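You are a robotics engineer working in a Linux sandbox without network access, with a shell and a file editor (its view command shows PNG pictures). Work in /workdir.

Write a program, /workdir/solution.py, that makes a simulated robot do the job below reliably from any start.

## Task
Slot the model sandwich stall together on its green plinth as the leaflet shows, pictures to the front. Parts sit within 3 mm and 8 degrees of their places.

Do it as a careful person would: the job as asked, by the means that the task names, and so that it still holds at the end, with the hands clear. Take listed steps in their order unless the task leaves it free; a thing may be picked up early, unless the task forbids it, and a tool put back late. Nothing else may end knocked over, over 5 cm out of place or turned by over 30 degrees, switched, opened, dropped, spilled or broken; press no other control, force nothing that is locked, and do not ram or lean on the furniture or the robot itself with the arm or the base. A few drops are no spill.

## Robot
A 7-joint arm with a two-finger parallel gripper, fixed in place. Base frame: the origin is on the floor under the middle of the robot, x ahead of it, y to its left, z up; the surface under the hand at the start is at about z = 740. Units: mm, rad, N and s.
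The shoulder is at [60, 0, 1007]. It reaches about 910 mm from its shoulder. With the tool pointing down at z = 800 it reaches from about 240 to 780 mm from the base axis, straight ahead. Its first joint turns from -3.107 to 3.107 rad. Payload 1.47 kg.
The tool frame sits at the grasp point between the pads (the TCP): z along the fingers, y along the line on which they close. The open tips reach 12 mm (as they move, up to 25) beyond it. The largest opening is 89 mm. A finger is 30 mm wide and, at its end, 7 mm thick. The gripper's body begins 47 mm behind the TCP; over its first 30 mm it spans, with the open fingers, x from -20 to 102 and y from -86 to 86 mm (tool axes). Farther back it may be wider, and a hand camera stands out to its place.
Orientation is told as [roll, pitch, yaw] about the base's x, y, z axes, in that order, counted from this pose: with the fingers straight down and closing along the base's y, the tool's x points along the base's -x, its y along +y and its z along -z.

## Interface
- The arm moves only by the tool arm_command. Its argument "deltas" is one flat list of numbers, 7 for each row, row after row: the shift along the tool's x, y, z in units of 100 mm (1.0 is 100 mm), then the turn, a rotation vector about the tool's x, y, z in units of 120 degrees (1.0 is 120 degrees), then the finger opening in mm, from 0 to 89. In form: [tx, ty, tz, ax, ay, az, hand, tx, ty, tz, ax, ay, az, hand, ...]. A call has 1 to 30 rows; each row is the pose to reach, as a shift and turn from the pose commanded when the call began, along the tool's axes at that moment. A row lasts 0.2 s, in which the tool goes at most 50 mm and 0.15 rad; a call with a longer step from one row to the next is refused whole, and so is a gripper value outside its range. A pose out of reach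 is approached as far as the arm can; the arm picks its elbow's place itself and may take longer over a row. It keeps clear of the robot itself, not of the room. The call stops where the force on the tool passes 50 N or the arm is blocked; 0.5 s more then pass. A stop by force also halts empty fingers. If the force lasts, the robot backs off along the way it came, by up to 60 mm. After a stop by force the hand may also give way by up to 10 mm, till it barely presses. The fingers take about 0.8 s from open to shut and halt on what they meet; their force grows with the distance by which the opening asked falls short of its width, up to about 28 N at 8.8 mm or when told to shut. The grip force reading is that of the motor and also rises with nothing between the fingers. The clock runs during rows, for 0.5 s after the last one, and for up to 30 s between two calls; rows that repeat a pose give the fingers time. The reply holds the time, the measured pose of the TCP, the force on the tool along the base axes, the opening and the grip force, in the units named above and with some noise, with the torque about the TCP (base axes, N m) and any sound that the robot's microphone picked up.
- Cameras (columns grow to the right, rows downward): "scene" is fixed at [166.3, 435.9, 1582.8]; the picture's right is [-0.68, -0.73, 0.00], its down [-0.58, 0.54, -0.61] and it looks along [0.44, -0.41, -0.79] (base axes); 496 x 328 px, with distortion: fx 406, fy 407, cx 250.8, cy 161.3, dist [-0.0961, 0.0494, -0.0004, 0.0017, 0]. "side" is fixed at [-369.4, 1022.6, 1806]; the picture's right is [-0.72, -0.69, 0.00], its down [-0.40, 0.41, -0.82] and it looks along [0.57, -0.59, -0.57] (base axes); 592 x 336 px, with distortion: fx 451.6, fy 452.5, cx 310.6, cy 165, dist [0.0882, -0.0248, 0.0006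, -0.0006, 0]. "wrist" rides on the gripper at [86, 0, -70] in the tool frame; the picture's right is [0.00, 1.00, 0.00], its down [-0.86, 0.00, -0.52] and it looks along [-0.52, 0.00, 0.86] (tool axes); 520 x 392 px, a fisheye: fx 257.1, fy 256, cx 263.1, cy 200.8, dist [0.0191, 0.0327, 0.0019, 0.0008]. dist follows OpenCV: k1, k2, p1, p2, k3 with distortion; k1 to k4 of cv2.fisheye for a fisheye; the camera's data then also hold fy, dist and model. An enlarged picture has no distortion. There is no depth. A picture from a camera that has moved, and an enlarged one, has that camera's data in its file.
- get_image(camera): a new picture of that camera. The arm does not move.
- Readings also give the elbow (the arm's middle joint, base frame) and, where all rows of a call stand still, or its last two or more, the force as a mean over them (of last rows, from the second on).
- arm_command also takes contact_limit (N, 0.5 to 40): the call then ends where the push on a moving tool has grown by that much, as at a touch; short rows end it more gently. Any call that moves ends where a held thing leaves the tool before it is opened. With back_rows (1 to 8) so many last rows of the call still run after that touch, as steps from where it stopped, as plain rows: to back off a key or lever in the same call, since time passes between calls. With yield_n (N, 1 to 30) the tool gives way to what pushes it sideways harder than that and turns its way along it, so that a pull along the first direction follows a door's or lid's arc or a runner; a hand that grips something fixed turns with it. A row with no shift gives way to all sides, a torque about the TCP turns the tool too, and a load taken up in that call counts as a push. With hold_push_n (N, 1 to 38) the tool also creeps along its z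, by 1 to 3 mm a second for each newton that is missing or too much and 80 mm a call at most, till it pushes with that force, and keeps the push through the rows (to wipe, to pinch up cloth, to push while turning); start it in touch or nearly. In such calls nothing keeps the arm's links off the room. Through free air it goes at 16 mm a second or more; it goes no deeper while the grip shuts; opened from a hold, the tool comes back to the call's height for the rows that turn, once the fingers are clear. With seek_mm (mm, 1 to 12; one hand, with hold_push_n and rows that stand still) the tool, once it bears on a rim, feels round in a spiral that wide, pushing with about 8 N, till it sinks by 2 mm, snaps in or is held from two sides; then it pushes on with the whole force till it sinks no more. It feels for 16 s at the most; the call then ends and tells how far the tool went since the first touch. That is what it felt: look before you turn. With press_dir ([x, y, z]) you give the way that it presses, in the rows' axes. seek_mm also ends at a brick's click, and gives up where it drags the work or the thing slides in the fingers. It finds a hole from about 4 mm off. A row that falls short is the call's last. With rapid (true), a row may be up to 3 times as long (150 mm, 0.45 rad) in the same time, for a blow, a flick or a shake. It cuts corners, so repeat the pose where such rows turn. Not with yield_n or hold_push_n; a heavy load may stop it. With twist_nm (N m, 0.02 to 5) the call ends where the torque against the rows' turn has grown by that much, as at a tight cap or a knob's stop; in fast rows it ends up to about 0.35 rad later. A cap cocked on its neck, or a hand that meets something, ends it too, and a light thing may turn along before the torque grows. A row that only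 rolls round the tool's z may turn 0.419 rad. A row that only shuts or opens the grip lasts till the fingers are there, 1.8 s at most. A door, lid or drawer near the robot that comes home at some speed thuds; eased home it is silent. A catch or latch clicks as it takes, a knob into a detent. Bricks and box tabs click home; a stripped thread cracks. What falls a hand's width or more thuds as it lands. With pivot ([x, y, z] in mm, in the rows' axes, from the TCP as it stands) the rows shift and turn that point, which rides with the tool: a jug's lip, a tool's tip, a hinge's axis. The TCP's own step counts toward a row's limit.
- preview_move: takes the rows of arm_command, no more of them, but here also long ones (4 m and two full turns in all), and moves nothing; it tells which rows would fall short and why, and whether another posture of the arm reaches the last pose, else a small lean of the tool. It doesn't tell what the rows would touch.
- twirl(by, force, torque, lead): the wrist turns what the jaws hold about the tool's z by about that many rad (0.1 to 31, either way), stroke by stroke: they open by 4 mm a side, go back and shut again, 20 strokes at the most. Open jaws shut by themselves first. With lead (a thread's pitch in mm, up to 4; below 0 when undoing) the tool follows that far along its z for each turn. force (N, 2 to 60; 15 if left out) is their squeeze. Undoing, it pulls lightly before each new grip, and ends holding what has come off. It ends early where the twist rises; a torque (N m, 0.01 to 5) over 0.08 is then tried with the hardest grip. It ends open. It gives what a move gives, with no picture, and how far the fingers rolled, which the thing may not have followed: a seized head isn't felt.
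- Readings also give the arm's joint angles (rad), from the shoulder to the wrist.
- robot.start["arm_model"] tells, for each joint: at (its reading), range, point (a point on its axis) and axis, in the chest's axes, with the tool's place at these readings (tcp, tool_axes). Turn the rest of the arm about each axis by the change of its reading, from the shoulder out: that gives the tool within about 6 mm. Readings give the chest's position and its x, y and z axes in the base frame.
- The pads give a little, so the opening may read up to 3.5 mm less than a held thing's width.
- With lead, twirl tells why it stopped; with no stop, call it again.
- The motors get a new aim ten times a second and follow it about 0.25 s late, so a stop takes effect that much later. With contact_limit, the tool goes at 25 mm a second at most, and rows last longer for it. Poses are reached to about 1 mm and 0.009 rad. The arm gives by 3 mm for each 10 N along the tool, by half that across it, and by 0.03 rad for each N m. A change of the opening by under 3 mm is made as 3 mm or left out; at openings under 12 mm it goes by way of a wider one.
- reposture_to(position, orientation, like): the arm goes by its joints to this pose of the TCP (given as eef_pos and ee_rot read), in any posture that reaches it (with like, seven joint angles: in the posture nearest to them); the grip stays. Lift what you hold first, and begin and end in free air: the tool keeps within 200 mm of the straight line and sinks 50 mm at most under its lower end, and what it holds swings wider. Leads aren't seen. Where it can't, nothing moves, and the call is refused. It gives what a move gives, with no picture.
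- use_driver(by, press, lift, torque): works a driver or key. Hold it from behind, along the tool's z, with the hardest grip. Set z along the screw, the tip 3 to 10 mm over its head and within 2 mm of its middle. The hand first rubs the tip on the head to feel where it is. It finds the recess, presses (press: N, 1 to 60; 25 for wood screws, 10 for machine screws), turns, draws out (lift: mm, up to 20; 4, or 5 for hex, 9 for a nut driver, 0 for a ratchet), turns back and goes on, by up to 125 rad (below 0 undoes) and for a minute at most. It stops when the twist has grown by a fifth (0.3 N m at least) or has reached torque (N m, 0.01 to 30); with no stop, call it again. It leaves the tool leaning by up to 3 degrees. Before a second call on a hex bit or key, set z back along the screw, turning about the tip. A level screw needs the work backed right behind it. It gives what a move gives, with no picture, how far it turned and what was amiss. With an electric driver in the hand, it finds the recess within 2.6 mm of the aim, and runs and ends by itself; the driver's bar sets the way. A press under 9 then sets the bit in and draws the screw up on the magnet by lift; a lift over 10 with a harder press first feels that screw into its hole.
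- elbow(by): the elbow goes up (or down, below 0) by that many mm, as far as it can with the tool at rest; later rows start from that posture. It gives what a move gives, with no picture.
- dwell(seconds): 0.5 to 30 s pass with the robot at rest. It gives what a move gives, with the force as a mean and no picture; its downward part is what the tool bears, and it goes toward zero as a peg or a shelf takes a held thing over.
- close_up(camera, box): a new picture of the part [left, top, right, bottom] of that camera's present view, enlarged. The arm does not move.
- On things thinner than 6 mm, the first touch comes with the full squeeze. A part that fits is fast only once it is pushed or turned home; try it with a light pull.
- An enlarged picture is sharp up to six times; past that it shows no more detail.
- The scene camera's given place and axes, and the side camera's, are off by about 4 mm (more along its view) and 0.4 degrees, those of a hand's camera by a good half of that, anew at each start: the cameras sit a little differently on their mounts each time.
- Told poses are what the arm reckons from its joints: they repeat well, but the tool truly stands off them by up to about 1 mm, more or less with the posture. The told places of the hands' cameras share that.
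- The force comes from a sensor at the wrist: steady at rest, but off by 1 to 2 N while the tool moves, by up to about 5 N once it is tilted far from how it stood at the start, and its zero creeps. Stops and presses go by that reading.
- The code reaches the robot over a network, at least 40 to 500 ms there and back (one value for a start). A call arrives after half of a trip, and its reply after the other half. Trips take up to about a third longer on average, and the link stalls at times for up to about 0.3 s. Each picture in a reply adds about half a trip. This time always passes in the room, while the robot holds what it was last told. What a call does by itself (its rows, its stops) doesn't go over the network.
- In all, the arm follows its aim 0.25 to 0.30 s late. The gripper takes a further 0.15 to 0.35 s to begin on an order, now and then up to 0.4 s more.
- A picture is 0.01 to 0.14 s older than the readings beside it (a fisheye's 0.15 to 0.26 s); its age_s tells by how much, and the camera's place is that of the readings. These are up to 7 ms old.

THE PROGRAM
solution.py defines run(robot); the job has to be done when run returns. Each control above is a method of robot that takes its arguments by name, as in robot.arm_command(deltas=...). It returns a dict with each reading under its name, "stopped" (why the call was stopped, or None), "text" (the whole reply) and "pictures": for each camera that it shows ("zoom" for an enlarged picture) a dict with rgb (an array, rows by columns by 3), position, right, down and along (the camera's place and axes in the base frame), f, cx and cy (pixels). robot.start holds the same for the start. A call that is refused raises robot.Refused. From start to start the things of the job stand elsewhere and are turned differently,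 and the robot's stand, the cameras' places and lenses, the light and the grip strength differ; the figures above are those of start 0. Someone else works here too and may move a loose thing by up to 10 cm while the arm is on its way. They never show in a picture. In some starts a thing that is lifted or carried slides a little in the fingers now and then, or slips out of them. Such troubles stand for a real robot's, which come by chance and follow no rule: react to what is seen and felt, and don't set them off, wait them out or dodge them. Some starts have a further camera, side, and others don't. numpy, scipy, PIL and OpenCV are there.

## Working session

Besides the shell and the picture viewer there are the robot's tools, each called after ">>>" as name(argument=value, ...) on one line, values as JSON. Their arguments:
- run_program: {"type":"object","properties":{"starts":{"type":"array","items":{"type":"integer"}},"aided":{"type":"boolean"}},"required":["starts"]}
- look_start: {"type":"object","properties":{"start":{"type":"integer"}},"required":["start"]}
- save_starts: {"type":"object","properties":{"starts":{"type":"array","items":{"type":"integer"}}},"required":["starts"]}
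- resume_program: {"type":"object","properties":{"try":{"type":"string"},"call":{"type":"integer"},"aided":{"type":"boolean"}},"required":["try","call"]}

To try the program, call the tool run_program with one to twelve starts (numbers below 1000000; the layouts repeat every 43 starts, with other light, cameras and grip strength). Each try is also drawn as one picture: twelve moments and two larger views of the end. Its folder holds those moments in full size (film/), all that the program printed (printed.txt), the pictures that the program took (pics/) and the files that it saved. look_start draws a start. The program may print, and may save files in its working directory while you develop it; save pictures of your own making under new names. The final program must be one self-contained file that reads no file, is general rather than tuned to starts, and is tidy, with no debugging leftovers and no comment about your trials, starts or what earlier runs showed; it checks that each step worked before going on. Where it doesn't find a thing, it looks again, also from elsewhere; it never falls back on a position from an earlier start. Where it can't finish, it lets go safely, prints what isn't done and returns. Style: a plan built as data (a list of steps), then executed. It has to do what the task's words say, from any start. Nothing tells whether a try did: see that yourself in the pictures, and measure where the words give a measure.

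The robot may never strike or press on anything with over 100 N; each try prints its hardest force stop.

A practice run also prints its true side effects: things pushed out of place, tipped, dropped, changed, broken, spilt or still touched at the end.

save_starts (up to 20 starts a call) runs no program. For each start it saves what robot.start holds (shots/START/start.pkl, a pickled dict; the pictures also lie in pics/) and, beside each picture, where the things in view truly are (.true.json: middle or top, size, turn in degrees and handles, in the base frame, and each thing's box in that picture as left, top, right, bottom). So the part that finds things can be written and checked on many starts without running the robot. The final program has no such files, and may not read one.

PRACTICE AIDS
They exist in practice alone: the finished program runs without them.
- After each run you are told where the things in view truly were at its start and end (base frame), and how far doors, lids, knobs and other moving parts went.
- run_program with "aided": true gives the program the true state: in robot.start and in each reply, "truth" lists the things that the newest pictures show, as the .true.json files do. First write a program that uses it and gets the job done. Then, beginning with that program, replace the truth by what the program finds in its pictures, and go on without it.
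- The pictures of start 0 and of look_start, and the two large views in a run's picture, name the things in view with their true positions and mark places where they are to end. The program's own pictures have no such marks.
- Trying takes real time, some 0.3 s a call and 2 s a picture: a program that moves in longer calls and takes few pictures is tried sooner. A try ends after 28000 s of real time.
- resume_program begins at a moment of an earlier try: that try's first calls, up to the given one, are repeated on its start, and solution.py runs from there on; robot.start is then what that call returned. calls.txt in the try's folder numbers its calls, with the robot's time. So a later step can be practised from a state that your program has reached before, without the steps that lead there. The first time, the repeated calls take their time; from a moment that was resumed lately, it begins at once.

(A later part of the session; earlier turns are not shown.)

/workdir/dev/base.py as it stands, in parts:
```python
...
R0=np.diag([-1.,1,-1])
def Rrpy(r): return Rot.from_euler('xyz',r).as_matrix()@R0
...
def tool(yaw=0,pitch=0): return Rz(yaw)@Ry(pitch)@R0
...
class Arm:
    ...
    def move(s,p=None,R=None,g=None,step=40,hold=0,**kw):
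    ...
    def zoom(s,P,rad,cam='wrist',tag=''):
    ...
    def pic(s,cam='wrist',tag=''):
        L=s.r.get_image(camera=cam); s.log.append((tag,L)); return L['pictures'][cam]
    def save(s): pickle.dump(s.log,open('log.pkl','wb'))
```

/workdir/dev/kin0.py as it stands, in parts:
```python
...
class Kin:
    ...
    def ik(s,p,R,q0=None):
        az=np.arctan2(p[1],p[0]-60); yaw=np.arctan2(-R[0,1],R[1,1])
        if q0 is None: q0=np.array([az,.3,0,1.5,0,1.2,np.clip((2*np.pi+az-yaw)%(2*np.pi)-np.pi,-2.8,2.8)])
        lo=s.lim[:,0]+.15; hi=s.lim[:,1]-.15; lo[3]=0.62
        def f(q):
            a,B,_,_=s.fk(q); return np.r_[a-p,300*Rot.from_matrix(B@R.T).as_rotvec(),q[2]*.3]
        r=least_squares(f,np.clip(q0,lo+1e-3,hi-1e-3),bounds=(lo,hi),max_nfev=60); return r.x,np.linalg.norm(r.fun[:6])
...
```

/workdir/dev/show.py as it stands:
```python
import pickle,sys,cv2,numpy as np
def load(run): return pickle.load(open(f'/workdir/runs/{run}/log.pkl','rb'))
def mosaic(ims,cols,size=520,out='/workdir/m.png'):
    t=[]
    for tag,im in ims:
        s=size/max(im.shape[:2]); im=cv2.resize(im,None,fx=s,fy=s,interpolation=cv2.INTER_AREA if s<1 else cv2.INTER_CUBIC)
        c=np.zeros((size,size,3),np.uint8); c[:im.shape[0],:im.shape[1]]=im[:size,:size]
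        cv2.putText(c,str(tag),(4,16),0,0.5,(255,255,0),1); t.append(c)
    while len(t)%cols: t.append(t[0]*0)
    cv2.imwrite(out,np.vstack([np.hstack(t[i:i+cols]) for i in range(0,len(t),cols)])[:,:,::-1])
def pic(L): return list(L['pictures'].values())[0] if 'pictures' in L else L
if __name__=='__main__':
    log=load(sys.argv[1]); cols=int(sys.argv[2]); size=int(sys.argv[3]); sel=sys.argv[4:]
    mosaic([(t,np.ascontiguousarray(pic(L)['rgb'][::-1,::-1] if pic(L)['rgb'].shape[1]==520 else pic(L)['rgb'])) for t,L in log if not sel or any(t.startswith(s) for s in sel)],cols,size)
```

```bash
cd /workdir; sed -n '/^class Kin/,/^if __name__/p' dev/kin0.py | head -n -1 > dev/kin_only.py; cat > dev/t1.py <<'E'
from scipy.optimize import least_squares
def rpy(R): return [float(x) for x in Rot.from_matrix(R@R0).as_euler('xyz')]
def run(robot):
    a=Arm(robot); K=Kin(robot.start); o=np.array([0,-50,0.])
    def sync(L): a.last=L; a.p=np.array(L['eef_pos']); a.R=Rrpy(L['ee_rot'])
    def rep(p,R):
        q,e=K.ik(np.array(p,float),R); L=robot.reposture_to(position=[float(x) for x in p],orientation=rpy(R),like=[float(x) for x in q])
        print('rep',np.round(q,2),L['text'].replace('\n',' | ')); a.last=L; a.p=np.array(p,float); a.R=R
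    rep([500,20,950],tool(-90))
    for i in range(6): a.move(a.p+[.2,0,0])
    for i in range(6): a.move(a.p+[-.2,0,0])
    for i in range(6): a.move(a.p+[0,.2,0])
    for i in range(4): a.move(a.p+[0,-.3,0],hold=3)
    for g in (0,12,24,36,48,62,89):
        a.move([400,20,790],tool(-90),g=g,hold=3)
        if g in (0,24,48): a.pic(tag=f'g{g}')
        a.move([400,20,768],hold=1)
        L=a.move([400,20,745],step=2,contact_limit=3); print(L['text'].replace('\n',' | ')); sync(L)
        L=robot.dwell(seconds=.5); print(L['eef_pos'],L['ft_force'])
    a.move([400,20,900],g=20)
    a.move([685,265,900]); a.move([685,265,860],hold=2); a.pic(tag='pre')
    a.move([685,265,833],step=10,hold=1); a.move(g=0); a.move(hold=3); a.pic(tag='grip')
    a.move([685,265,853],step=4); a.move([685,265,900]); a.pic(tag='lift')
    a.zoom([685,265,850],70,cam='scene',tag='scene')
    a.move([595,105,875],hold=2); a.pic(tag='hover'); a.zoom([595,105,800],70,tag='hoverz'); a.zoom([595,130,780],25,tag='hoverzz')
    a.zoom([595,105,800],70,cam='scene',tag='scene')
    a.move([595,105,858],step=5,hold=2)
    L=a.move([595,105,848],step=1,contact_limit=3); print(L['text'].replace('\n',' | ')); sync(L)
    L=a.move(hold=2,hold_push_n=12,seek_mm=3); print(L['text'].replace('\n',' | ')); sync(L)
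    a.move(g=20); a.move(a.p+[0,0,60]); a.pic(tag='done')
    a.save()
E
cat dev/base.py dev/kin_only.py dev/t1.py > solution.py
```

```text
(no output)
```

>>> run_program(starts=[2], aided=true)

```text
start 2: the program ran to its end; ended at 116 s after 77 calls; force stops 0; side effects: none; picture: runs/007_start2/film.png
truly, at the start (base frame, mm): stall back wall middle [685.0, 265.0, 788.0], turned -90.0 degrees; stall side wall middle [600.0, 305.0, 791.0], turned -90.0 degrees; stall side wall middle [685.0, -175.0, 791.0], turned -90.0 degrees; dotted stall panel middle [600.0, -135.0, 770.0], turned -90.0 degrees; model chalkboard middle [515.0, -80.0, 771.0], turned -90.0 degrees; dark tree half middle [685.0, -100.0, 787.0], turned -90.0 degrees; stall counter middle [680.0, -10.0, 769.0], turned -90.0 degrees; striped stall roof middle [679.0, 117.0, 774.0], turned -90.0 degrees; stall sign middle [515.0, 265.0, 767.0], turned -90.0 degrees; pale tree half middle [600.0, 225.0, 780.0], turned -90.0 degrees; model table middle [515.0, -130.0, 764.0], turned -90.0 degrees; model parasol middle [515.0, -188.0, 783.0], turned -90.0 degrees; blue napkin middle [594.0, -408.0, 764.0], its own corners [[649.0, -351.0, 779.0], [585.0, -361.0, 753.0], [542.0, -510.0, 773.0], [672.0, -435.0, 754.0]], 25% lying open; stall plinth middle [550.0, 65.0, 764.0], turned -90.0 degrees
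truly, at the end (base frame, mm): stall back wall middle [593.0, 104.0, 804.0], turned -90.0 degrees; stall side wall middle [600.0, 305.0, 791.0], turned -90.0 degrees; stall side wall middle [685.0, -175.0, 791.0], turned -90.0 degrees; dotted stall panel middle [600.0, -135.0, 770.0], turned -90.0 degrees; model chalkboard middle [515.0, -80.0, 771.0], turned -90.0 degrees; dark tree half middle [685.0, -100.0, 787.0], turned -90.0 degrees; stall counter middle [680.0, -10.0, 769.0], turned -90.0 degrees; striped stall roof middle [679.0, 117.0, 774.0], turned -90.0 degrees; stall sign middle [515.0, 265.0, 767.0], turned -90.0 degrees; pale tree half middle [600.0, 225.0, 780.0], turned -90.0 degrees; model table middle [515.0, -130.0, 764.0], turned -90.0 degrees; model parasol middle [515.0, -188.0, 783.0], turned -90.0 degrees; stall plinth middle [548.0, 64.0, 764.0], turned -90.0 degrees; stall parts board middle [595.0, 65.0, 756.0], turned -90.0 degrees; stall leaflet middle [861.0, 67.0, 873.0], turned -93.0 degrees
0.356, 0.248, 1.864, -0.106, 0.939, -1.304]
zoom hoverz [157.  91. 371. 305.] 555.0 257.4 267.3 (520, 520, 3)
zoom hoverzz [228. 115. 301. 188.] 1736.5 250.1 607.0 (520, 520, 3)
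zoom scene [194. 161. 256. 223.] 2015.6 383.5 1.2 (324, 496, 3)
mv [595. 105. 858.] -> [594.6, 105.3, 858.8] [-0.005, 0.0, -1.571] F [-0.3, 0.1, 2.0] gap 2.9 20.9 None [-0.028, 0.382, 0.244, 1.878, -0.113, 0.901, -1.299]
mv [595. 105. 848.] -> [594.6, 105.4, 858.8] [-0.005, 0.0, -1.571] F [0.0, 0.2, 0.8] gap 2.9 21.0 stopped in row 3: the force on the tool changed by as much as was asked; the commanded pose now lies on the row's line, as far along as the tool got [-0.026, 0.38, 0.244, 1.88, -0.115, 0.901, -1.299]
time: 107.6 | eef_pos: [594.6, 105.4, 858.8] | ee_rot: [-0.005, 0.0, -1.571] | ft_force: [0.0, 0.2, 0.8] | moment: [0.0, 0.05, 0.0] | finger_gap: 2.9 | grip_force: 21.0 | joint angles: [-0.026, 0.38, 0.244, 1.88, -0.115, 0.901, -1.299] | elbow: [216.0, 9.0, 1259.9] | joints allow a turn about the tool's z of: [5.061, -2.269] | chest position: [0.1, -0.1, 1006.8] | chest axes: [[1.0, 0.0, 0.0], [0.0, 1.0, 0.0], [0.0, 0.0, 1.0]] | stopped in row 3: the force on the tool changed by as much as was asked; the commanded pose now lies on the row's line, as far along as the tool got
mv [594.6 105.4 858.8] -> [593.5, 104.0, 848.5] [0.0, 0.0, -1.574] F [-0.7, 0.4, 1.7] gap 2.9 20.8 stopped in row 3: it sank and bears again, or is held from two sides; the commanded pose is now the measured one [-0.028, 0.389, 0.243, 1.901, -0.119, 0.866, -1.293]
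time: 112.5 | eef_pos: [593.5, 104.0, 848.5] | ee_rot: [0.0, 0.0, -1.574] | ft_force: [-0.7, 0.4, 1.7] | mean force: [-1.02, -0.34, 6.76] | moment: [0.14, 0.04, 0.02] | finger_gap: 2.9 | grip_force: 20.8 | joint angles: [-0.028, 0.389, 0.243, 1.901, -0.119, 0.866, -1.293] | elbow: [219.0, 7.9, 1259.0] | joints allow a turn about the tool's z of: [5.061, -2.269] | the tool went since the first touch: [-1.7, -1.1, -10.1] | chest position: [0.1, -0.1, 1006.8] | chest axes: [[1.0, 0.0, 0.0], [0.0, 1.0, 0.0], [0.0, 0.0, 1.0]] | stopped in row 3: it sank and bears again, or is held from two sides; the commanded pose is now the measured one
mv [593.5 104.  848.5] -> [593.6, 104.0, 848.5] [0.0, 0.0, -1.574] F [0.0, 0.1, 0.1] gap 20.0 0.0 None [-0.028, 0.391, 0.243, 1.899, -0.119, 0.866, -1.293]
mv [593.5 104.  908.5] -> [593.7, 104.1, 908.2] [0.0, 0.002, -1.574] F [0.0, 0.0, 0.0] gap 20.0 0.0 None [-0.038, 0.307, 0.257, 1.834, -0.089, 1.011, -1.312]
```

```bash
cd /workdir; grep -v '^zoom' runs/007_start2/printed.txt | sed -e 's/| joint angles.*chest axes[^|]*//' -e 's/None.*//' -e 's/stopped in row.*//' | grep -v '^time' | cut -c1-170 | head -72; python3 dev/show.py 007_start2 4 480
```

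```text
rep [ 0.05 -0.08 -0.    2.18  0.    1.04 -1.53] time: 5.5 | eef_pos: [500.5, 20.0, 950.3] | ee_rot: [-0.003, -0.004, -1.569] | ft_force: [0.0, -0.3, 0.1] | moment: [0.05,
mv [500.2  20.  950. ] -> [500.5, 19.8, 950.4] [-0.003, -0.004, -1.571] F [0.0, 0.0, 0.4] gap 88.7 0.0 
mv [500.4  20.  950. ] -> [500.5, 19.8, 950.4] [-0.003, -0.004, -1.571] F [0.0, -0.2, 0.1] gap 88.7 0.0 
mv [500.6  20.  950. ] -> [500.5, 19.8, 950.4] [-0.003, -0.004, -1.571] F [0.3, 0.0, 0.4] gap 88.7 0.1 
mv [500.8  20.  950. ] -> [500.5, 19.8, 950.4] [-0.003, -0.002, -1.571] F [0.0, -0.1, -0.1] gap 88.7 0.0 
mv [501.  20. 950.] -> [500.5, 19.8, 950.4] [-0.003, -0.002, -1.571] F [0.2, -0.2, 0.0] gap 88.7 0.0 
mv [501.2  20.  950. ] -> [501.4, 20.3, 950.2] [-0.003, -0.004, -1.571] F [0.1, 0.1, 0.0] gap 88.7 0.0 
mv [501.  20. 950.] -> [501.3, 20.2, 950.3] [-0.003, -0.002, -1.571] F [0.2, 0.1, -0.1] gap 88.7 0.1 
mv [500.8  20.  950. ] -> [501.3, 20.2, 950.3] [-0.003, -0.004, -1.571] F [0.0, -0.1, 0.2] gap 88.7 0.0 
mv [500.6  20.  950. ] -> [500.4, 19.5, 950.4] [-0.003, -0.002, -1.571] F [0.3, -0.1, 0.2] gap 88.7 0.0 
mv [500.4  20.  950. ] -> [500.4, 19.6, 950.3] [-0.003, -0.004, -1.571] F [0.2, -0.2, 0.0] gap 88.7 0.1 
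mv [500.2  20.  950. ] -> [500.4, 19.6, 950.3] [-0.003, -0.004, -1.571] F [0.0, 0.0, 0.1] gap 88.7 0.1 
mv [500.  20. 950.] -> [500.4, 19.6, 950.3] [-0.003, -0.004, -1.571] F [-0.1, 0.1, 0.3] gap 88.7 0.0 
mv [500.   20.2 950. ] -> [500.4, 19.6, 950.3] [-0.003, -0.002, -1.571] F [0.1, 0.2, 0.1] gap 88.7 0.0 
mv [500.   20.4 950. ] -> [499.9, 20.9, 950.1] [-0.003, -0.004, -1.571] F [0.1, -0.1, 0.1] gap 88.7 0.1 
mv [500.   20.6 950. ] -> [500.0, 20.8, 950.1] [-0.003, -0.002, -1.571] F [0.1, 0.0, -0.1] gap 88.7 0.0 
mv [500.   20.8 950. ] -> [500.0, 20.8, 950.1] [-0.003, -0.004, -1.571] F [-0.1, 0.1, 0.3] gap 88.7 0.0 
mv [500.  21. 950.] -> [500.0, 20.8, 950.1] [-0.003, -0.004, -1.571] F [-0.1, 0.0, 0.0] gap 88.7 0.0 
mv [500.   21.2 950. ] -> [500.0, 20.8, 950.1] [-0.003, -0.004, -1.571] F [0.2, -0.2, 0.2] gap 88.7 0.0 
mv [500.   20.9 950. ] -> [500.0, 20.8, 950.1] [-0.003, -0.004, -1.571] F [0.2, -0.1, 0.1] gap 88.7 0.0 
mv [500.   20.6 950. ] -> [500.0, 20.8, 950.1] [-0.003, -0.004, -1.571] F [0.2, 0.0, 0.0] gap 88.7 0.0 
mv [500.   20.3 950. ] -> [500.0, 20.8, 950.1] [-0.003, -0.004, -1.571] F [0.0, 0.0, 0.3] gap 88.7 0.1 
mv [500.  20. 950.] -> [500.0, 20.8, 950.1] [-0.003, -0.004, -1.571] F [0.0, -0.1, 0.1] gap 88.7 0.1 
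mv [400.  20. 790.] -> [399.7, 20.1, 790.4] [-0.003, 0.0, -1.571] F [0.0, 0.0, 0.2] gap 0.0 18.4 
mv [400.  20. 768.] -> [399.8, 20.1, 767.9] [-0.003, 0.0, -1.573] F [0.1, 0.2, 0.0] gap 0.0 18.3 
mv [400.  20. 745.] -> [400.0, 20.1, 764.5] [-0.003, 0.0, -1.571] F [-0.2, 0.0, 0.7] gap 0.0 18.8 
[400.0, 20.1, 764.5] [0.1, 0.0, 0.4]
mv [400.  20. 790.] -> [399.6, 19.8, 790.2] [0.0, 0.0, -1.571] F [0.1, 0.2, 0.3] gap 11.9 0.0 
mv [400.  20. 768.] -> [399.5, 19.5, 767.7] [-0.002, 0.0, -1.571] F [0.0, 0.0, 0.0] gap 11.9 0.0 
mv [400.  20. 745.] -> [400.2, 20.1, 765.4] [0.0, 0.0, -1.571] F [0.0, -0.2, 0.4] gap 11.9 0.2 
[400.2, 20.1, 765.4] [0.2, 0.0, 0.3]
mv [400.  20. 790.] -> [399.7, 19.9, 790.2] [0.004, 0.0, -1.571] F [0.3, 0.1, 0.2] gap 24.1 0.1 
mv [400.  20. 768.] -> [399.8, 19.6, 768.1] [0.004, 0.0, -1.571] F [0.2, 0.0, 0.2] gap 24.1 0.0 
mv [400.  20. 745.] -> [399.6, 19.7, 765.4] [0.002, 0.0, -1.571] F [0.0, -0.1, 0.8] gap 24.1 0.1 
[399.6, 19.7, 765.4] [0.0, -0.1, 0.3]
mv [400.  20. 790.] -> [400.2, 20.6, 789.7] [0.004, 0.0, -1.571] F [0.0, -0.2, -0.1] gap 36.0 0.0 
mv [400.  20. 768.] -> [400.1, 20.0, 767.9] [0.004, 0.0, -1.571] F [0.1, -0.1, 0.3] gap 36.0 0.0 
mv [400.  20. 745.] -> [399.8, 20.2, 764.7] [0.002, 0.0, -1.571] F [0.2, 0.3, 0.8] gap 36.0 0.0 
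[399.8, 20.2, 764.7] [0.0, -0.1, 0.3]
mv [400.  20. 790.] -> [399.9, 19.9, 789.9] [0.004, 0.0, -1.571] F [0.4, 0.1, 0.0] gap 48.1 0.1 
mv [400.  20. 768.] -> [400.2, 20.0, 768.2] [0.0, 0.0, -1.571] F [0.0, 0.1, 0.3] gap 48.1 0.0 
mv [400.  20. 745.] -> [400.6, 20.0, 763.4] [0.0, 0.0, -1.571] F [-0.2, -0.3, 0.6] gap 48.1 0.1 
[400.6, 20.0, 763.4] [0.0, -0.1, 0.6]
mv [400.  20. 790.] -> [399.9, 20.1, 789.8] [0.0, 0.0, -1.571] F [0.3, -0.1, 0.1] gap 62.1 0.1 
mv [400.  20. 768.] -> [399.1, 20.1, 767.4] [0.0, 0.0, -1.571] F [0.1, 0.2, 0.2] gap 62.1 0.0 
mv [400.  20. 745.] -> [399.8, 19.5, 760.9] [0.0, 0.0, -1.571] F [-0.2, 0.0, 0.5] gap 62.1 0.0 
[399.8, 19.5, 760.9] [0.0, 0.0, 0.2]
mv [400.  20. 790.] -> [399.7, 20.8, 789.6] [0.0, 0.0, -1.571] F [0.3, -0.1, 0.2] gap 88.7 0.0 
mv [400.  20. 768.] -> [400.1, 20.2, 767.6] [0.0, 0.0, -1.571] F [0.1, 0.0, 0.1] gap 88.7 0.0 
mv [400.  20. 745.] -> [400.3, 20.5, 752.4] [0.0, 0.0, -1.571] F [0.3, -0.1, 0.5] gap 88.7 0.2 
[400.2, 20.5, 752.4] [0.2, -0.1, 0.6]
mv [400.  20. 900.] -> [400.1, 19.7, 900.3] [0.003, 0.003, -1.571] F [0.3, -0.2, 0.6] gap 20.3 0.0 
mv [685. 265. 900.] -> [684.5, 264.7, 901.4] [0.0, 0.003, -1.572] F [0.2, 0.2, 0.1] gap 20.3 0.0 
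mv [685. 265. 860.] -> [684.4, 264.9, 859.2] [0.0, 0.002, -1.572] F [0.1, 0.1, 0.2] gap 20.3 0.0 
mv [685. 265. 833.] -> [684.5, 265.3, 832.4] [0.0, 0.002, -1.572] F [0.4, 0.2, 0.0] gap 20.3 0.1 
mv [685. 265. 833.] -> [684.8, 265.4, 832.6] [0.002, 0.003, -1.571] F [1.3, 0.2, 0.4] gap 2.9 21.1 
mv [685. 265. 833.] -> [684.7, 265.4, 832.6] [0.002, 0.002, -1.571] F [1.5, 0.0, 0.1] gap 2.9 20.9 
mv [685. 265. 853.] -> [684.5, 265.6, 853.0] [0.0, 0.003, -1.572] F [0.2, 0.2, -0.2] gap 2.9 20.7 
mv [685. 265. 900.] -> [684.0, 264.8, 899.4] [-0.002, 0.003, -1.572] F [0.4, -0.2, -0.3] gap 2.9 21.4 
mv [595. 105. 875.] -> [594.5, 105.0, 874.9] [-0.005, -0.002, -1.571] F [0.3, 0.0, 0.2] gap 2.9 21.0 
mv [595. 105. 858.] -> [594.6, 105.3, 858.8] [-0.005, 0.0, -1.571] F [-0.3, 0.1, 2.0] gap 2.9 20.9 
mv [595. 105. 848.] -> [594.6, 105.4, 858.8] [-0.005, 0.0, -1.571] F [0.0, 0.2, 0.8] gap 2.9 21.0 
mv [594.6 105.4 858.8] -> [593.5, 104.0, 848.5] [0.0, 0.0, -1.574] F [-0.7, 0.4, 1.7] gap 2.9 20.8 
mv [593.5 104.  848.5] -> [593.6, 104.0, 848.5] [0.0, 0.0, -1.574] F [0.0, 0.1, 0.1] gap 20.0 0.0 
mv [593.5 104.  908.5] -> [593.7, 104.1, 908.2] [0.0, 0.002, -1.574] F [0.0, 0.0, 0.0] gap 20.0 0.0 
```

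View /workdir/m.png

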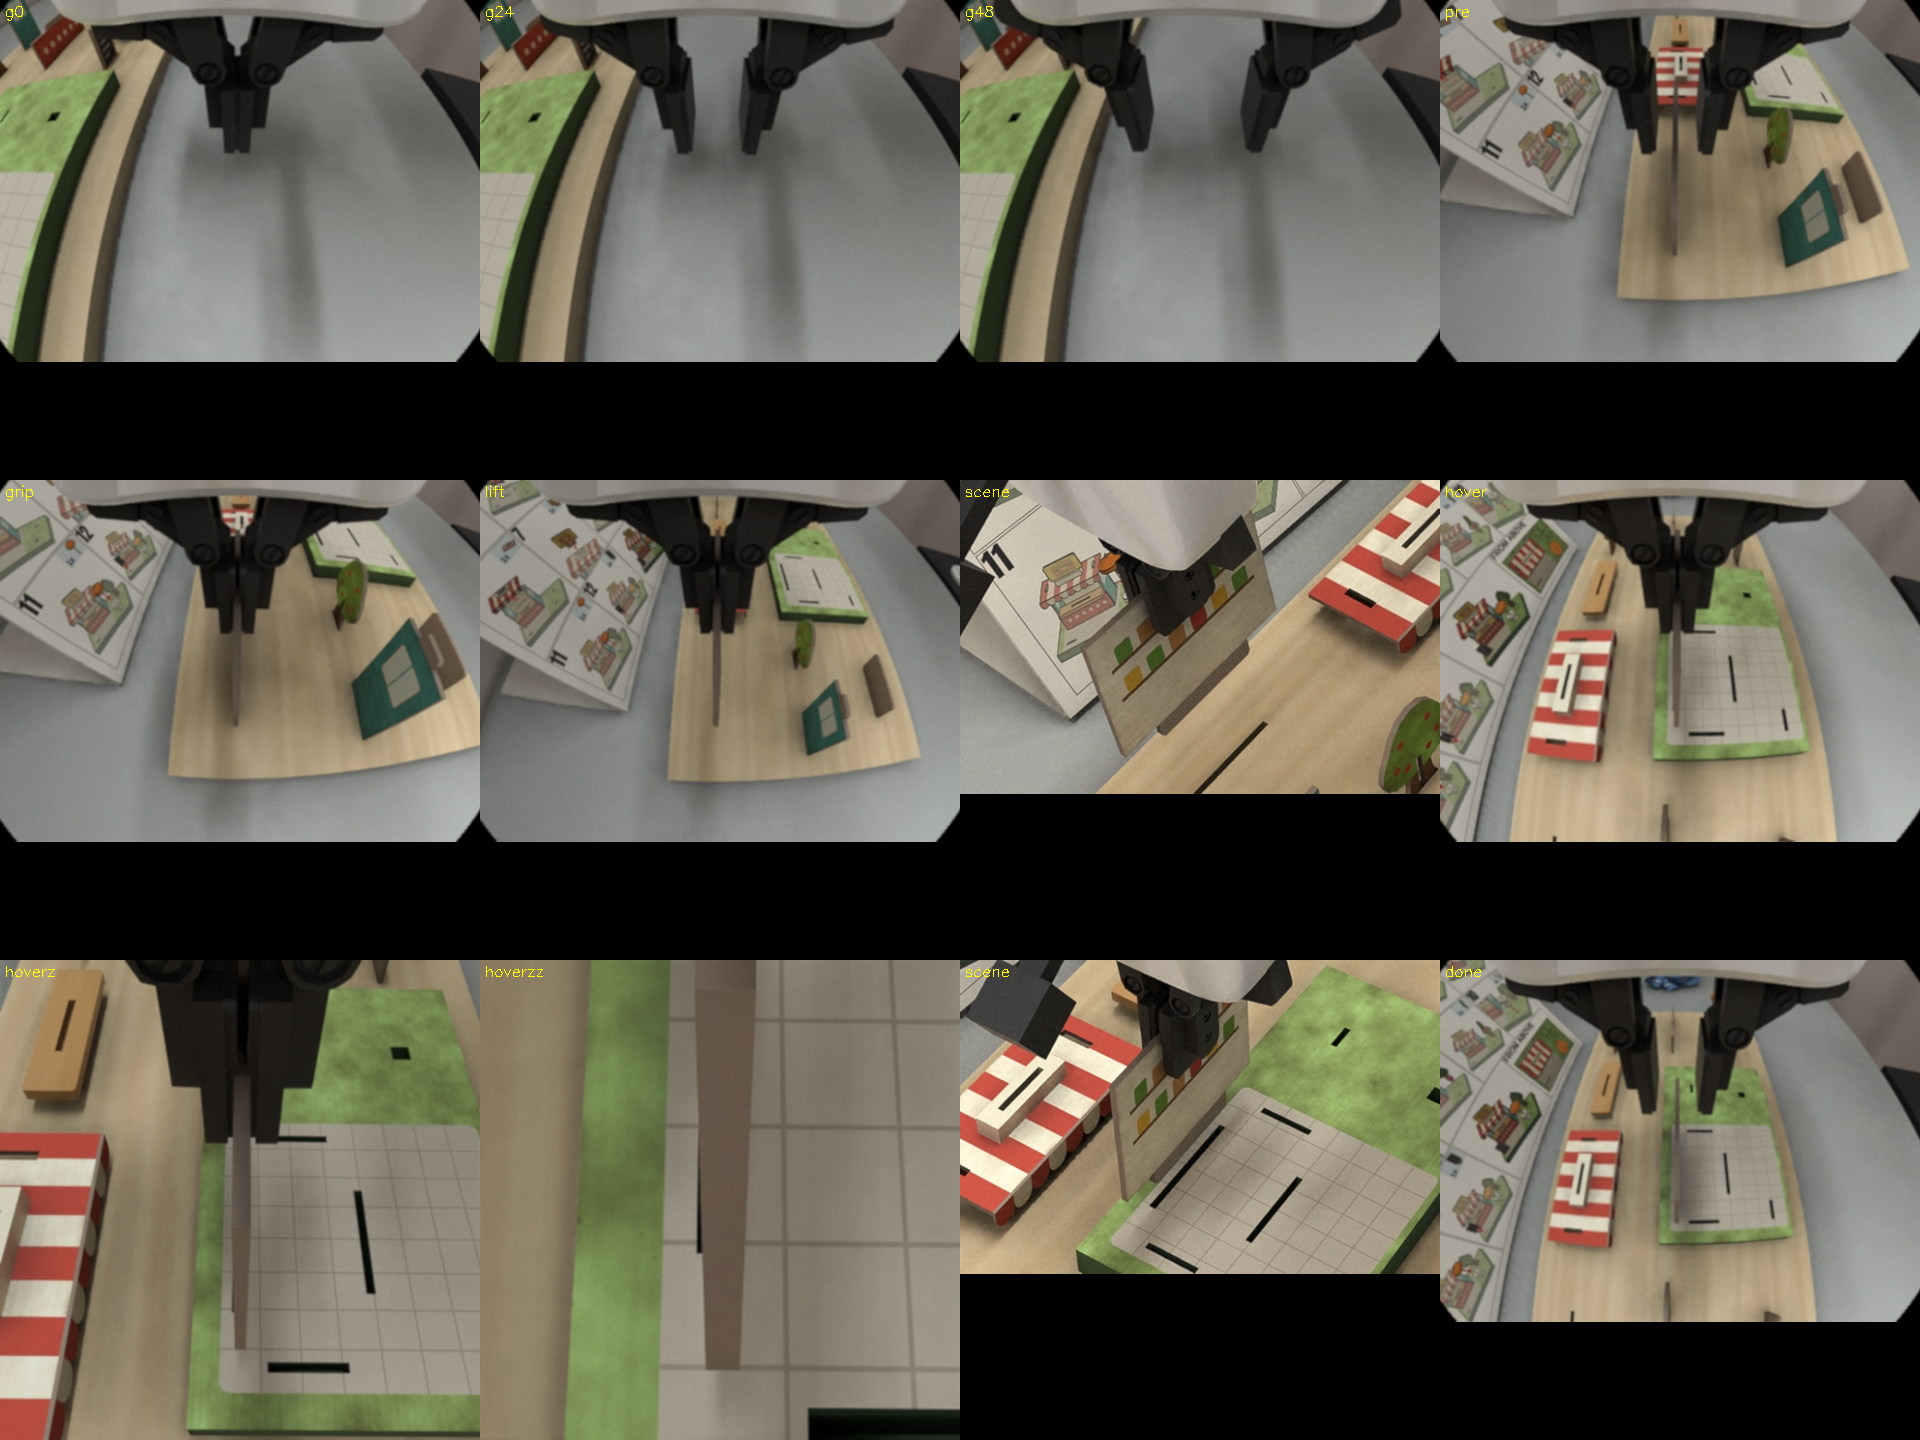

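```bash
cd /workdir; grep '^mv' runs/007_start2/printed.txt | head -24 | sed -e 's/F \[.*None//' ; grep '^time' runs/007_start2/printed.txt | head -1; head -20 runs/007_start2/calls.txt
```

```text
mv [500.2  20.  950. ] -> [500.5, 19.8, 950.4] [-0.003, -0.004, -1.571]  [-0.099, -0.075, 0.141, 2.173, 0.009, 1.045, -1.532]
mv [500.4  20.  950. ] -> [500.5, 19.8, 950.4] [-0.003, -0.004, -1.571]  [-0.099, -0.073, 0.141, 2.173, 0.009, 1.045, -1.532]
mv [500.6  20.  950. ] -> [500.5, 19.8, 950.4] [-0.003, -0.004, -1.571]  [-0.099, -0.075, 0.141, 2.173, 0.009, 1.045, -1.532]
mv [500.8  20.  950. ] -> [500.5, 19.8, 950.4] [-0.003, -0.002, -1.571]  [-0.099, -0.075, 0.141, 2.173, 0.009, 1.045, -1.532]
mv [501.  20. 950.] -> [500.5, 19.8, 950.4] [-0.003, -0.002, -1.571]  [-0.099, -0.073, 0.141, 2.173, 0.009, 1.045, -1.532]
mv [501.2  20.  950. ] -> [501.4, 20.3, 950.2] [-0.003, -0.004, -1.571]  [-0.098, -0.072, 0.143, 2.169, 0.009, 1.045, -1.531]
mv [501.  20. 950.] -> [501.3, 20.2, 950.3] [-0.003, -0.002, -1.571]  [-0.098, -0.072, 0.143, 2.169, 0.009, 1.045, -1.531]
mv [500.8  20.  950. ] -> [501.3, 20.2, 950.3] [-0.003, -0.004, -1.571]  [-0.098, -0.072, 0.143, 2.169, 0.009, 1.045, -1.531]
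mv [500.6  20.  950. ] -> [500.4, 19.5, 950.4] [-0.003, -0.002, -1.571]  [-0.099, -0.075, 0.141, 2.173, 0.009, 1.045, -1.532]
mv [500.4  20.  950. ] -> [500.4, 19.6, 950.3] [-0.003, -0.004, -1.571]  [-0.099, -0.073, 0.141, 2.173, 0.009, 1.045, -1.532]
mv [500.2  20.  950. ] -> [500.4, 19.6, 950.3] [-0.003, -0.004, -1.571]  [-0.099, -0.075, 0.141, 2.173, 0.009, 1.045, -1.532]
mv [500.  20. 950.] -> [500.4, 19.6, 950.3] [-0.003, -0.004, -1.571]  [-0.099, -0.075, 0.141, 2.173, 0.009, 1.045, -1.532]
mv [500.   20.2 950. ] -> [500.4, 19.6, 950.3] [-0.003, -0.002, -1.571]  [-0.099, -0.075, 0.141, 2.173, 0.009, 1.045, -1.532]
mv [500.   20.4 950. ] -> [499.9, 20.9, 950.1] [-0.003, -0.004, -1.571]  [-0.098, -0.077, 0.143, 2.175, 0.009, 1.045, -1.531]
mv [500.   20.6 950. ] -> [500.0, 20.8, 950.1] [-0.003, -0.002, -1.571]  [-0.098, -0.075, 0.143, 2.175, 0.01, 1.045, -1.531]
mv [500.   20.8 950. ] -> [500.0, 20.8, 950.1] [-0.003, -0.004, -1.571]  [-0.098, -0.075, 0.143, 2.175, 0.009, 1.045, -1.531]
mv [500.  21. 950.] -> [500.0, 20.8, 950.1] [-0.003, -0.004, -1.571]  [-0.098, -0.075, 0.143, 2.175, 0.01, 1.045, -1.531]
mv [500.   21.2 950. ] -> [500.0, 20.8, 950.1] [-0.003, -0.004, -1.571]  [-0.098, -0.075, 0.143, 2.175, 0.01, 1.045, -1.531]
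mv [500.   20.9 950. ] -> [500.0, 20.8, 950.1] [-0.003, -0.004, -1.571]  [-0.098, -0.075, 0.143, 2.175, 0.009, 1.045, -1.531]
mv [500.   20.6 950. ] -> [500.0, 20.8, 950.1] [-0.003, -0.004, -1.571]  [-0.098, -0.075, 0.143, 2.175, 0.009, 1.045, -1.531]
mv [500.   20.3 950. ] -> [500.0, 20.8, 950.1] [-0.003, -0.004, -1.571]  [-0.098, -0.075, 0.143, 2.175, 0.009, 1.045, -1.531]
mv [500.  20. 950.] -> [500.0, 20.8, 950.1] [-0.003, -0.004, -1.571]  [-0.098, -0.075, 0.143, 2.175, 0.009, 1.045, -1.531]
mv [400.  20. 790.] -> [399.7, 20.1, 790.4] [-0.003, 0.0, -1.571]  [-0.08, -0.059, 0.143, 2.709, 0.019, 0.496, -1.525]
mv [400.  20. 768.] -> [399.8, 20.1, 767.9] [-0.003, 0.0, -1.573]  [-0.084, 0.021, 0.14, 2.714, -0.007, 0.412, -1.506]
time: 39.3 | eef_pos: [400.0, 20.1, 764.5] | ee_rot: [-0.003, 0.0, -1.571] | ft_force: [-0.2, 0.0, 0.7] | moment: [-0.01, -0.01, 0.0] | finger_gap: 0.0 | grip_force: 18.8 | joint angles: [-0.084, 0.033, 0.14, 2.714, -0.012, 0.398, -1.503] | elbow: [122.0, 1.9, 1298.0] | joints allow a turn about the tool's z of: [4.538, -1.571] | chest position: [0.1, -0.1, 1006.8] | chest axes: [[1.0, 0.0, 0.0], [0.0, 1.0, 0.0], [0.0, 0.0, 1.0]] | stopped in row 4: the force on the tool changed by as much as was asked; the commanded pose now lies on the row's line, as far along as the tool got
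1 5.5 s reposture_to
2 6.7 s arm_command
3 7.8 s arm_command
4 9.0 s arm_command
5 10.1 s arm_command
6 11.3 s arm_command
7 12.4 s arm_command
8 13.6 s arm_command
9 14.7 s arm_command
10 15.8 s arm_command
11 17.0 s arm_command
12 18.1 s arm_command
13 19.3 s arm_command
14 20.4 s arm_command
15 21.6 s arm_command
16 22.7 s arm_command
17 23.9 s arm_command
18 25.0 s arm_command
19 26.1 s arm_command
20 27.9 s arm_command
```

```bash
cd /workdir
cat > dev/t2.py <<'E'
from scipy.optimize import least_squares
def rpy(R): return [float(x) for x in Rot.from_matrix(R@R0).as_euler('xyz')]
def run(robot):
    a=Arm(robot); K=Kin(robot.start); out=[]; rng=np.random.default_rng(0)
    import builtins
    def rep(p,R):
        q,e=K.ik(np.array(p,float),R); L=robot.reposture_to(position=[float(x) for x in p],orientation=rpy(R),like=[float(x) for x in q])
        a.last=L; a.p=np.array(p,float); a.R=R; out.append(('R',a.p,L))
    def mv(tag,p,R=None,**k): L=a.move(p,R,**k); out.append((tag,a.p.copy(),L))
    P=np.array([595,105,900.])
    rep(P,tool(-90))
    for i in range(25): mv('A',P+[.15*i,0,0])
    for i in range(20): mv('B',P+[0,.2*i,0])
    for i in range(15): mv('C',P+rng.uniform(-3,3,3))
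    for i in range(5): mv('D0',P+[0,0,5]); mv('D',P)
    for i in range(8): mv('D0',P+[0,0,5]); mv('D2',P+[.1*i,0,0])
    for i in range(15): mv('E',P-[0,0,i],contact_limit=5)
    for i in range(12): mv('F',P+[.15*i,0,0],yield_n=20)
    for i in range(8): rep(P+[.15*i,0,0],tool(-90))
    for i in range(12): mv('G',P,tool(-90+.1*i))
    pickle.dump(out,open('log.pkl','wb'))
    print('\n'*30)
E
cat dev/base.py dev/kin_only.py dev/t2.py > solution.py
```

```text
(no output)
```

>>> run_program(starts=[2], aided=true)

```text
start 2: the program ran to its end; ended at 158 s after 134 calls; force stops 0; side effects: none; picture: runs/008_start2/film.png
truly, at the start (base frame, mm): stall back wall middle [685.0, 265.0, 788.0], turned -90.0 degrees; stall side wall middle [600.0, 305.0, 791.0], turned -90.0 degrees; stall side wall middle [685.0, -175.0, 791.0], turned -90.0 degrees; dotted stall panel middle [600.0, -135.0, 770.0], turned -90.0 degrees; model chalkboard middle [515.0, -80.0, 771.0], turned -90.0 degrees; dark tree half middle [685.0, -100.0, 787.0], turned -90.0 degrees; stall counter middle [680.0, -10.0, 769.0], turned -90.0 degrees; striped stall roof middle [679.0, 117.0, 774.0], turned -90.0 degrees; stall sign middle [515.0, 265.0, 767.0], turned -90.0 degrees; pale tree half middle [600.0, 225.0, 780.0], turned -90.0 degrees; model table middle [515.0, -130.0, 764.0], turned -90.0 degrees; model parasol middle [515.0, -188.0, 783.0], turned -90.0 degrees; blue napkin middle [594.0, -408.0, 764.0], its own corners [[649.0, -351.0, 779.0], [585.0, -361.0, 753.0], [542.0, -510.0, 773.0], [672.0, -435.0, 754.0]], 25% lying open; stall plinth middle [550.0, 65.0, 764.0], turned -90.0 degrees
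truly, at the end (base frame, mm): stall back wall middle [685.0, 265.0, 788.0], turned -90.0 degrees; stall side wall middle [600.0, 305.0, 791.0], turned -90.0 degrees; stall side wall middle [685.0, -175.0, 791.0], turned -90.0 degrees; dotted stall panel middle [600.0, -135.0, 770.0], turned -90.0 degrees; model chalkboard middle [515.0, -80.0, 771.0], turned -90.0 degrees; dark tree half middle [685.0, -100.0, 787.0], turned -90.0 degrees; stall counter middle [680.0, -10.0, 769.0], turned -90.0 degrees; striped stall roof middle [679.0, 117.0, 774.0], turned -90.0 degrees; stall sign middle [515.0, 265.0, 767.0], turned -90.0 degrees; pale tree half middle [600.0, 225.0, 780.0], turned -90.0 degrees; model table middle [515.0, -130.0, 764.0], turned -90.0 degrees; model parasol middle [515.0, -188.0, 783.0], turned -90.0 degrees; stall plinth middle [550.0, 65.0, 764.0], turned -90.0 degrees; stall parts board middle [595.0, 65.0, 756.0], turned -90.0 degrees; stall leaflet middle [861.0, 67.0, 873.0], turned -93.0 degrees
, -1.574] F [0.1, 0.1, -0.1] gap 88.7 0.1 None [0.162, 0.314, 0.035, 1.836, -0.012, 0.993, -1.365]
mv [596.4 105.  900. ] -> [595.3, 104.6, 899.9] [-0.001, 0.002, -1.574] F [0.2, 0.2, 0.0] gap 88.7 0.0 None [0.161, 0.316, 0.035, 1.834, -0.01, 0.993, -1.367]
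mv [596.5 105.  900. ] -> [595.2, 104.7, 899.8] [-0.001, 0.002, -1.574] F [0.0, 0.1, 0.0] gap 88.7 0.1 None [0.162, 0.316, 0.035, 1.834, -0.012, 0.993, -1.367]
mv [596.6 105.  900. ] -> [595.2, 104.7, 899.9] [-0.001, 0.002, -1.574] F [0.3, -0.1, 0.0] gap 88.7 0.1 None [0.162, 0.316, 0.035, 1.834, -0.01, 0.993, -1.367]
mv [595. 105. 900.] -> [595.1, 104.9, 899.7] [-0.001, 0.002, -1.574] F [0.0, 0.0, -0.1] gap 88.7 0.1 None [0.161, 0.316, 0.035, 1.834, -0.012, 0.993, -1.367]
mv [595. 105. 900.] -> [595.2, 105.0, 899.8] [-0.001, 0.002, -1.574] F [0.0, 0.2, 0.0] gap 88.7 0.2 None [0.161, 0.316, 0.035, 1.834, -0.012, 0.993, -1.367]
mv [595. 105. 900.] -> [595.2, 104.9, 899.8] [-0.002, 0.002, -1.566] F [0.2, -0.1, 0.1] gap 88.7 0.0 None [0.161, 0.316, 0.037, 1.834, -0.012, 0.993, -1.375]
mv [595. 105. 900.] -> [595.2, 105.0, 899.8] [-0.002, 0.002, -1.566] F [0.0, 0.0, 0.0] gap 88.7 0.1 None [0.161, 0.316, 0.037, 1.834, -0.012, 0.993, -1.375]
mv [595. 105. 900.] -> [595.2, 104.9, 899.8] [-0.002, 0.002, -1.566] F [0.3, 0.2, -0.1] gap 88.7 0.0 None [0.161, 0.316, 0.037, 1.834, -0.012, 0.993, -1.375]
mv [595. 105. 900.] -> [595.2, 105.0, 899.8] [-0.002, 0.002, -1.566] F [0.1, 0.0, 0.0] gap 88.7 0.1 None [0.161, 0.316, 0.037, 1.834, -0.012, 0.993, -1.375]
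mv [595. 105. 900.] -> [595.2, 105.0, 899.8] [-0.002, 0.002, -1.566] F [0.2, 0.0, 0.0] gap 88.7 0.1 None [0.161, 0.316, 0.037, 1.834, -0.012, 0.993, -1.375]
mv [595. 105. 900.] -> [595.2, 104.9, 899.8] [-0.002, 0.002, -1.557] F [-0.1, -0.1, -0.2] gap 88.7 0.0 None [0.159, 0.316, 0.038, 1.834, -0.012, 0.993, -1.384]
mv [595. 105. 900.] -> [595.2, 105.0, 899.8] [-0.002, 0.002, -1.557] F [0.0, 0.1, 0.1] gap 88.7 0.1 None [0.159, 0.316, 0.037, 1.834, -0.012, 0.993, -1.384]
mv [595. 105. 900.] -> [595.2, 105.0, 899.8] [-0.002, 0.002, -1.557] F [0.2, 0.3, -0.1] gap 88.7 0.0 None [0.159, 0.316, 0.037, 1.834, -0.012, 0.993, -1.384]
mv [595. 105. 900.] -> [595.2, 105.0, 899.8] [-0.002, 0.002, -1.557] F [0.1, 0.2, 0.1] gap 88.7 0.1 None [0.159, 0.316, 0.037, 1.834, -0.012, 0.993, -1.384]
mv [595. 105. 900.] -> [595.2, 105.0, 899.8] [-0.002, 0.002, -1.557] F [0.1, 0.2, 0.0] gap 88.7 0.0 None [0.159, 0.316, 0.037, 1.834, -0.012, 0.993, -1.384]
```

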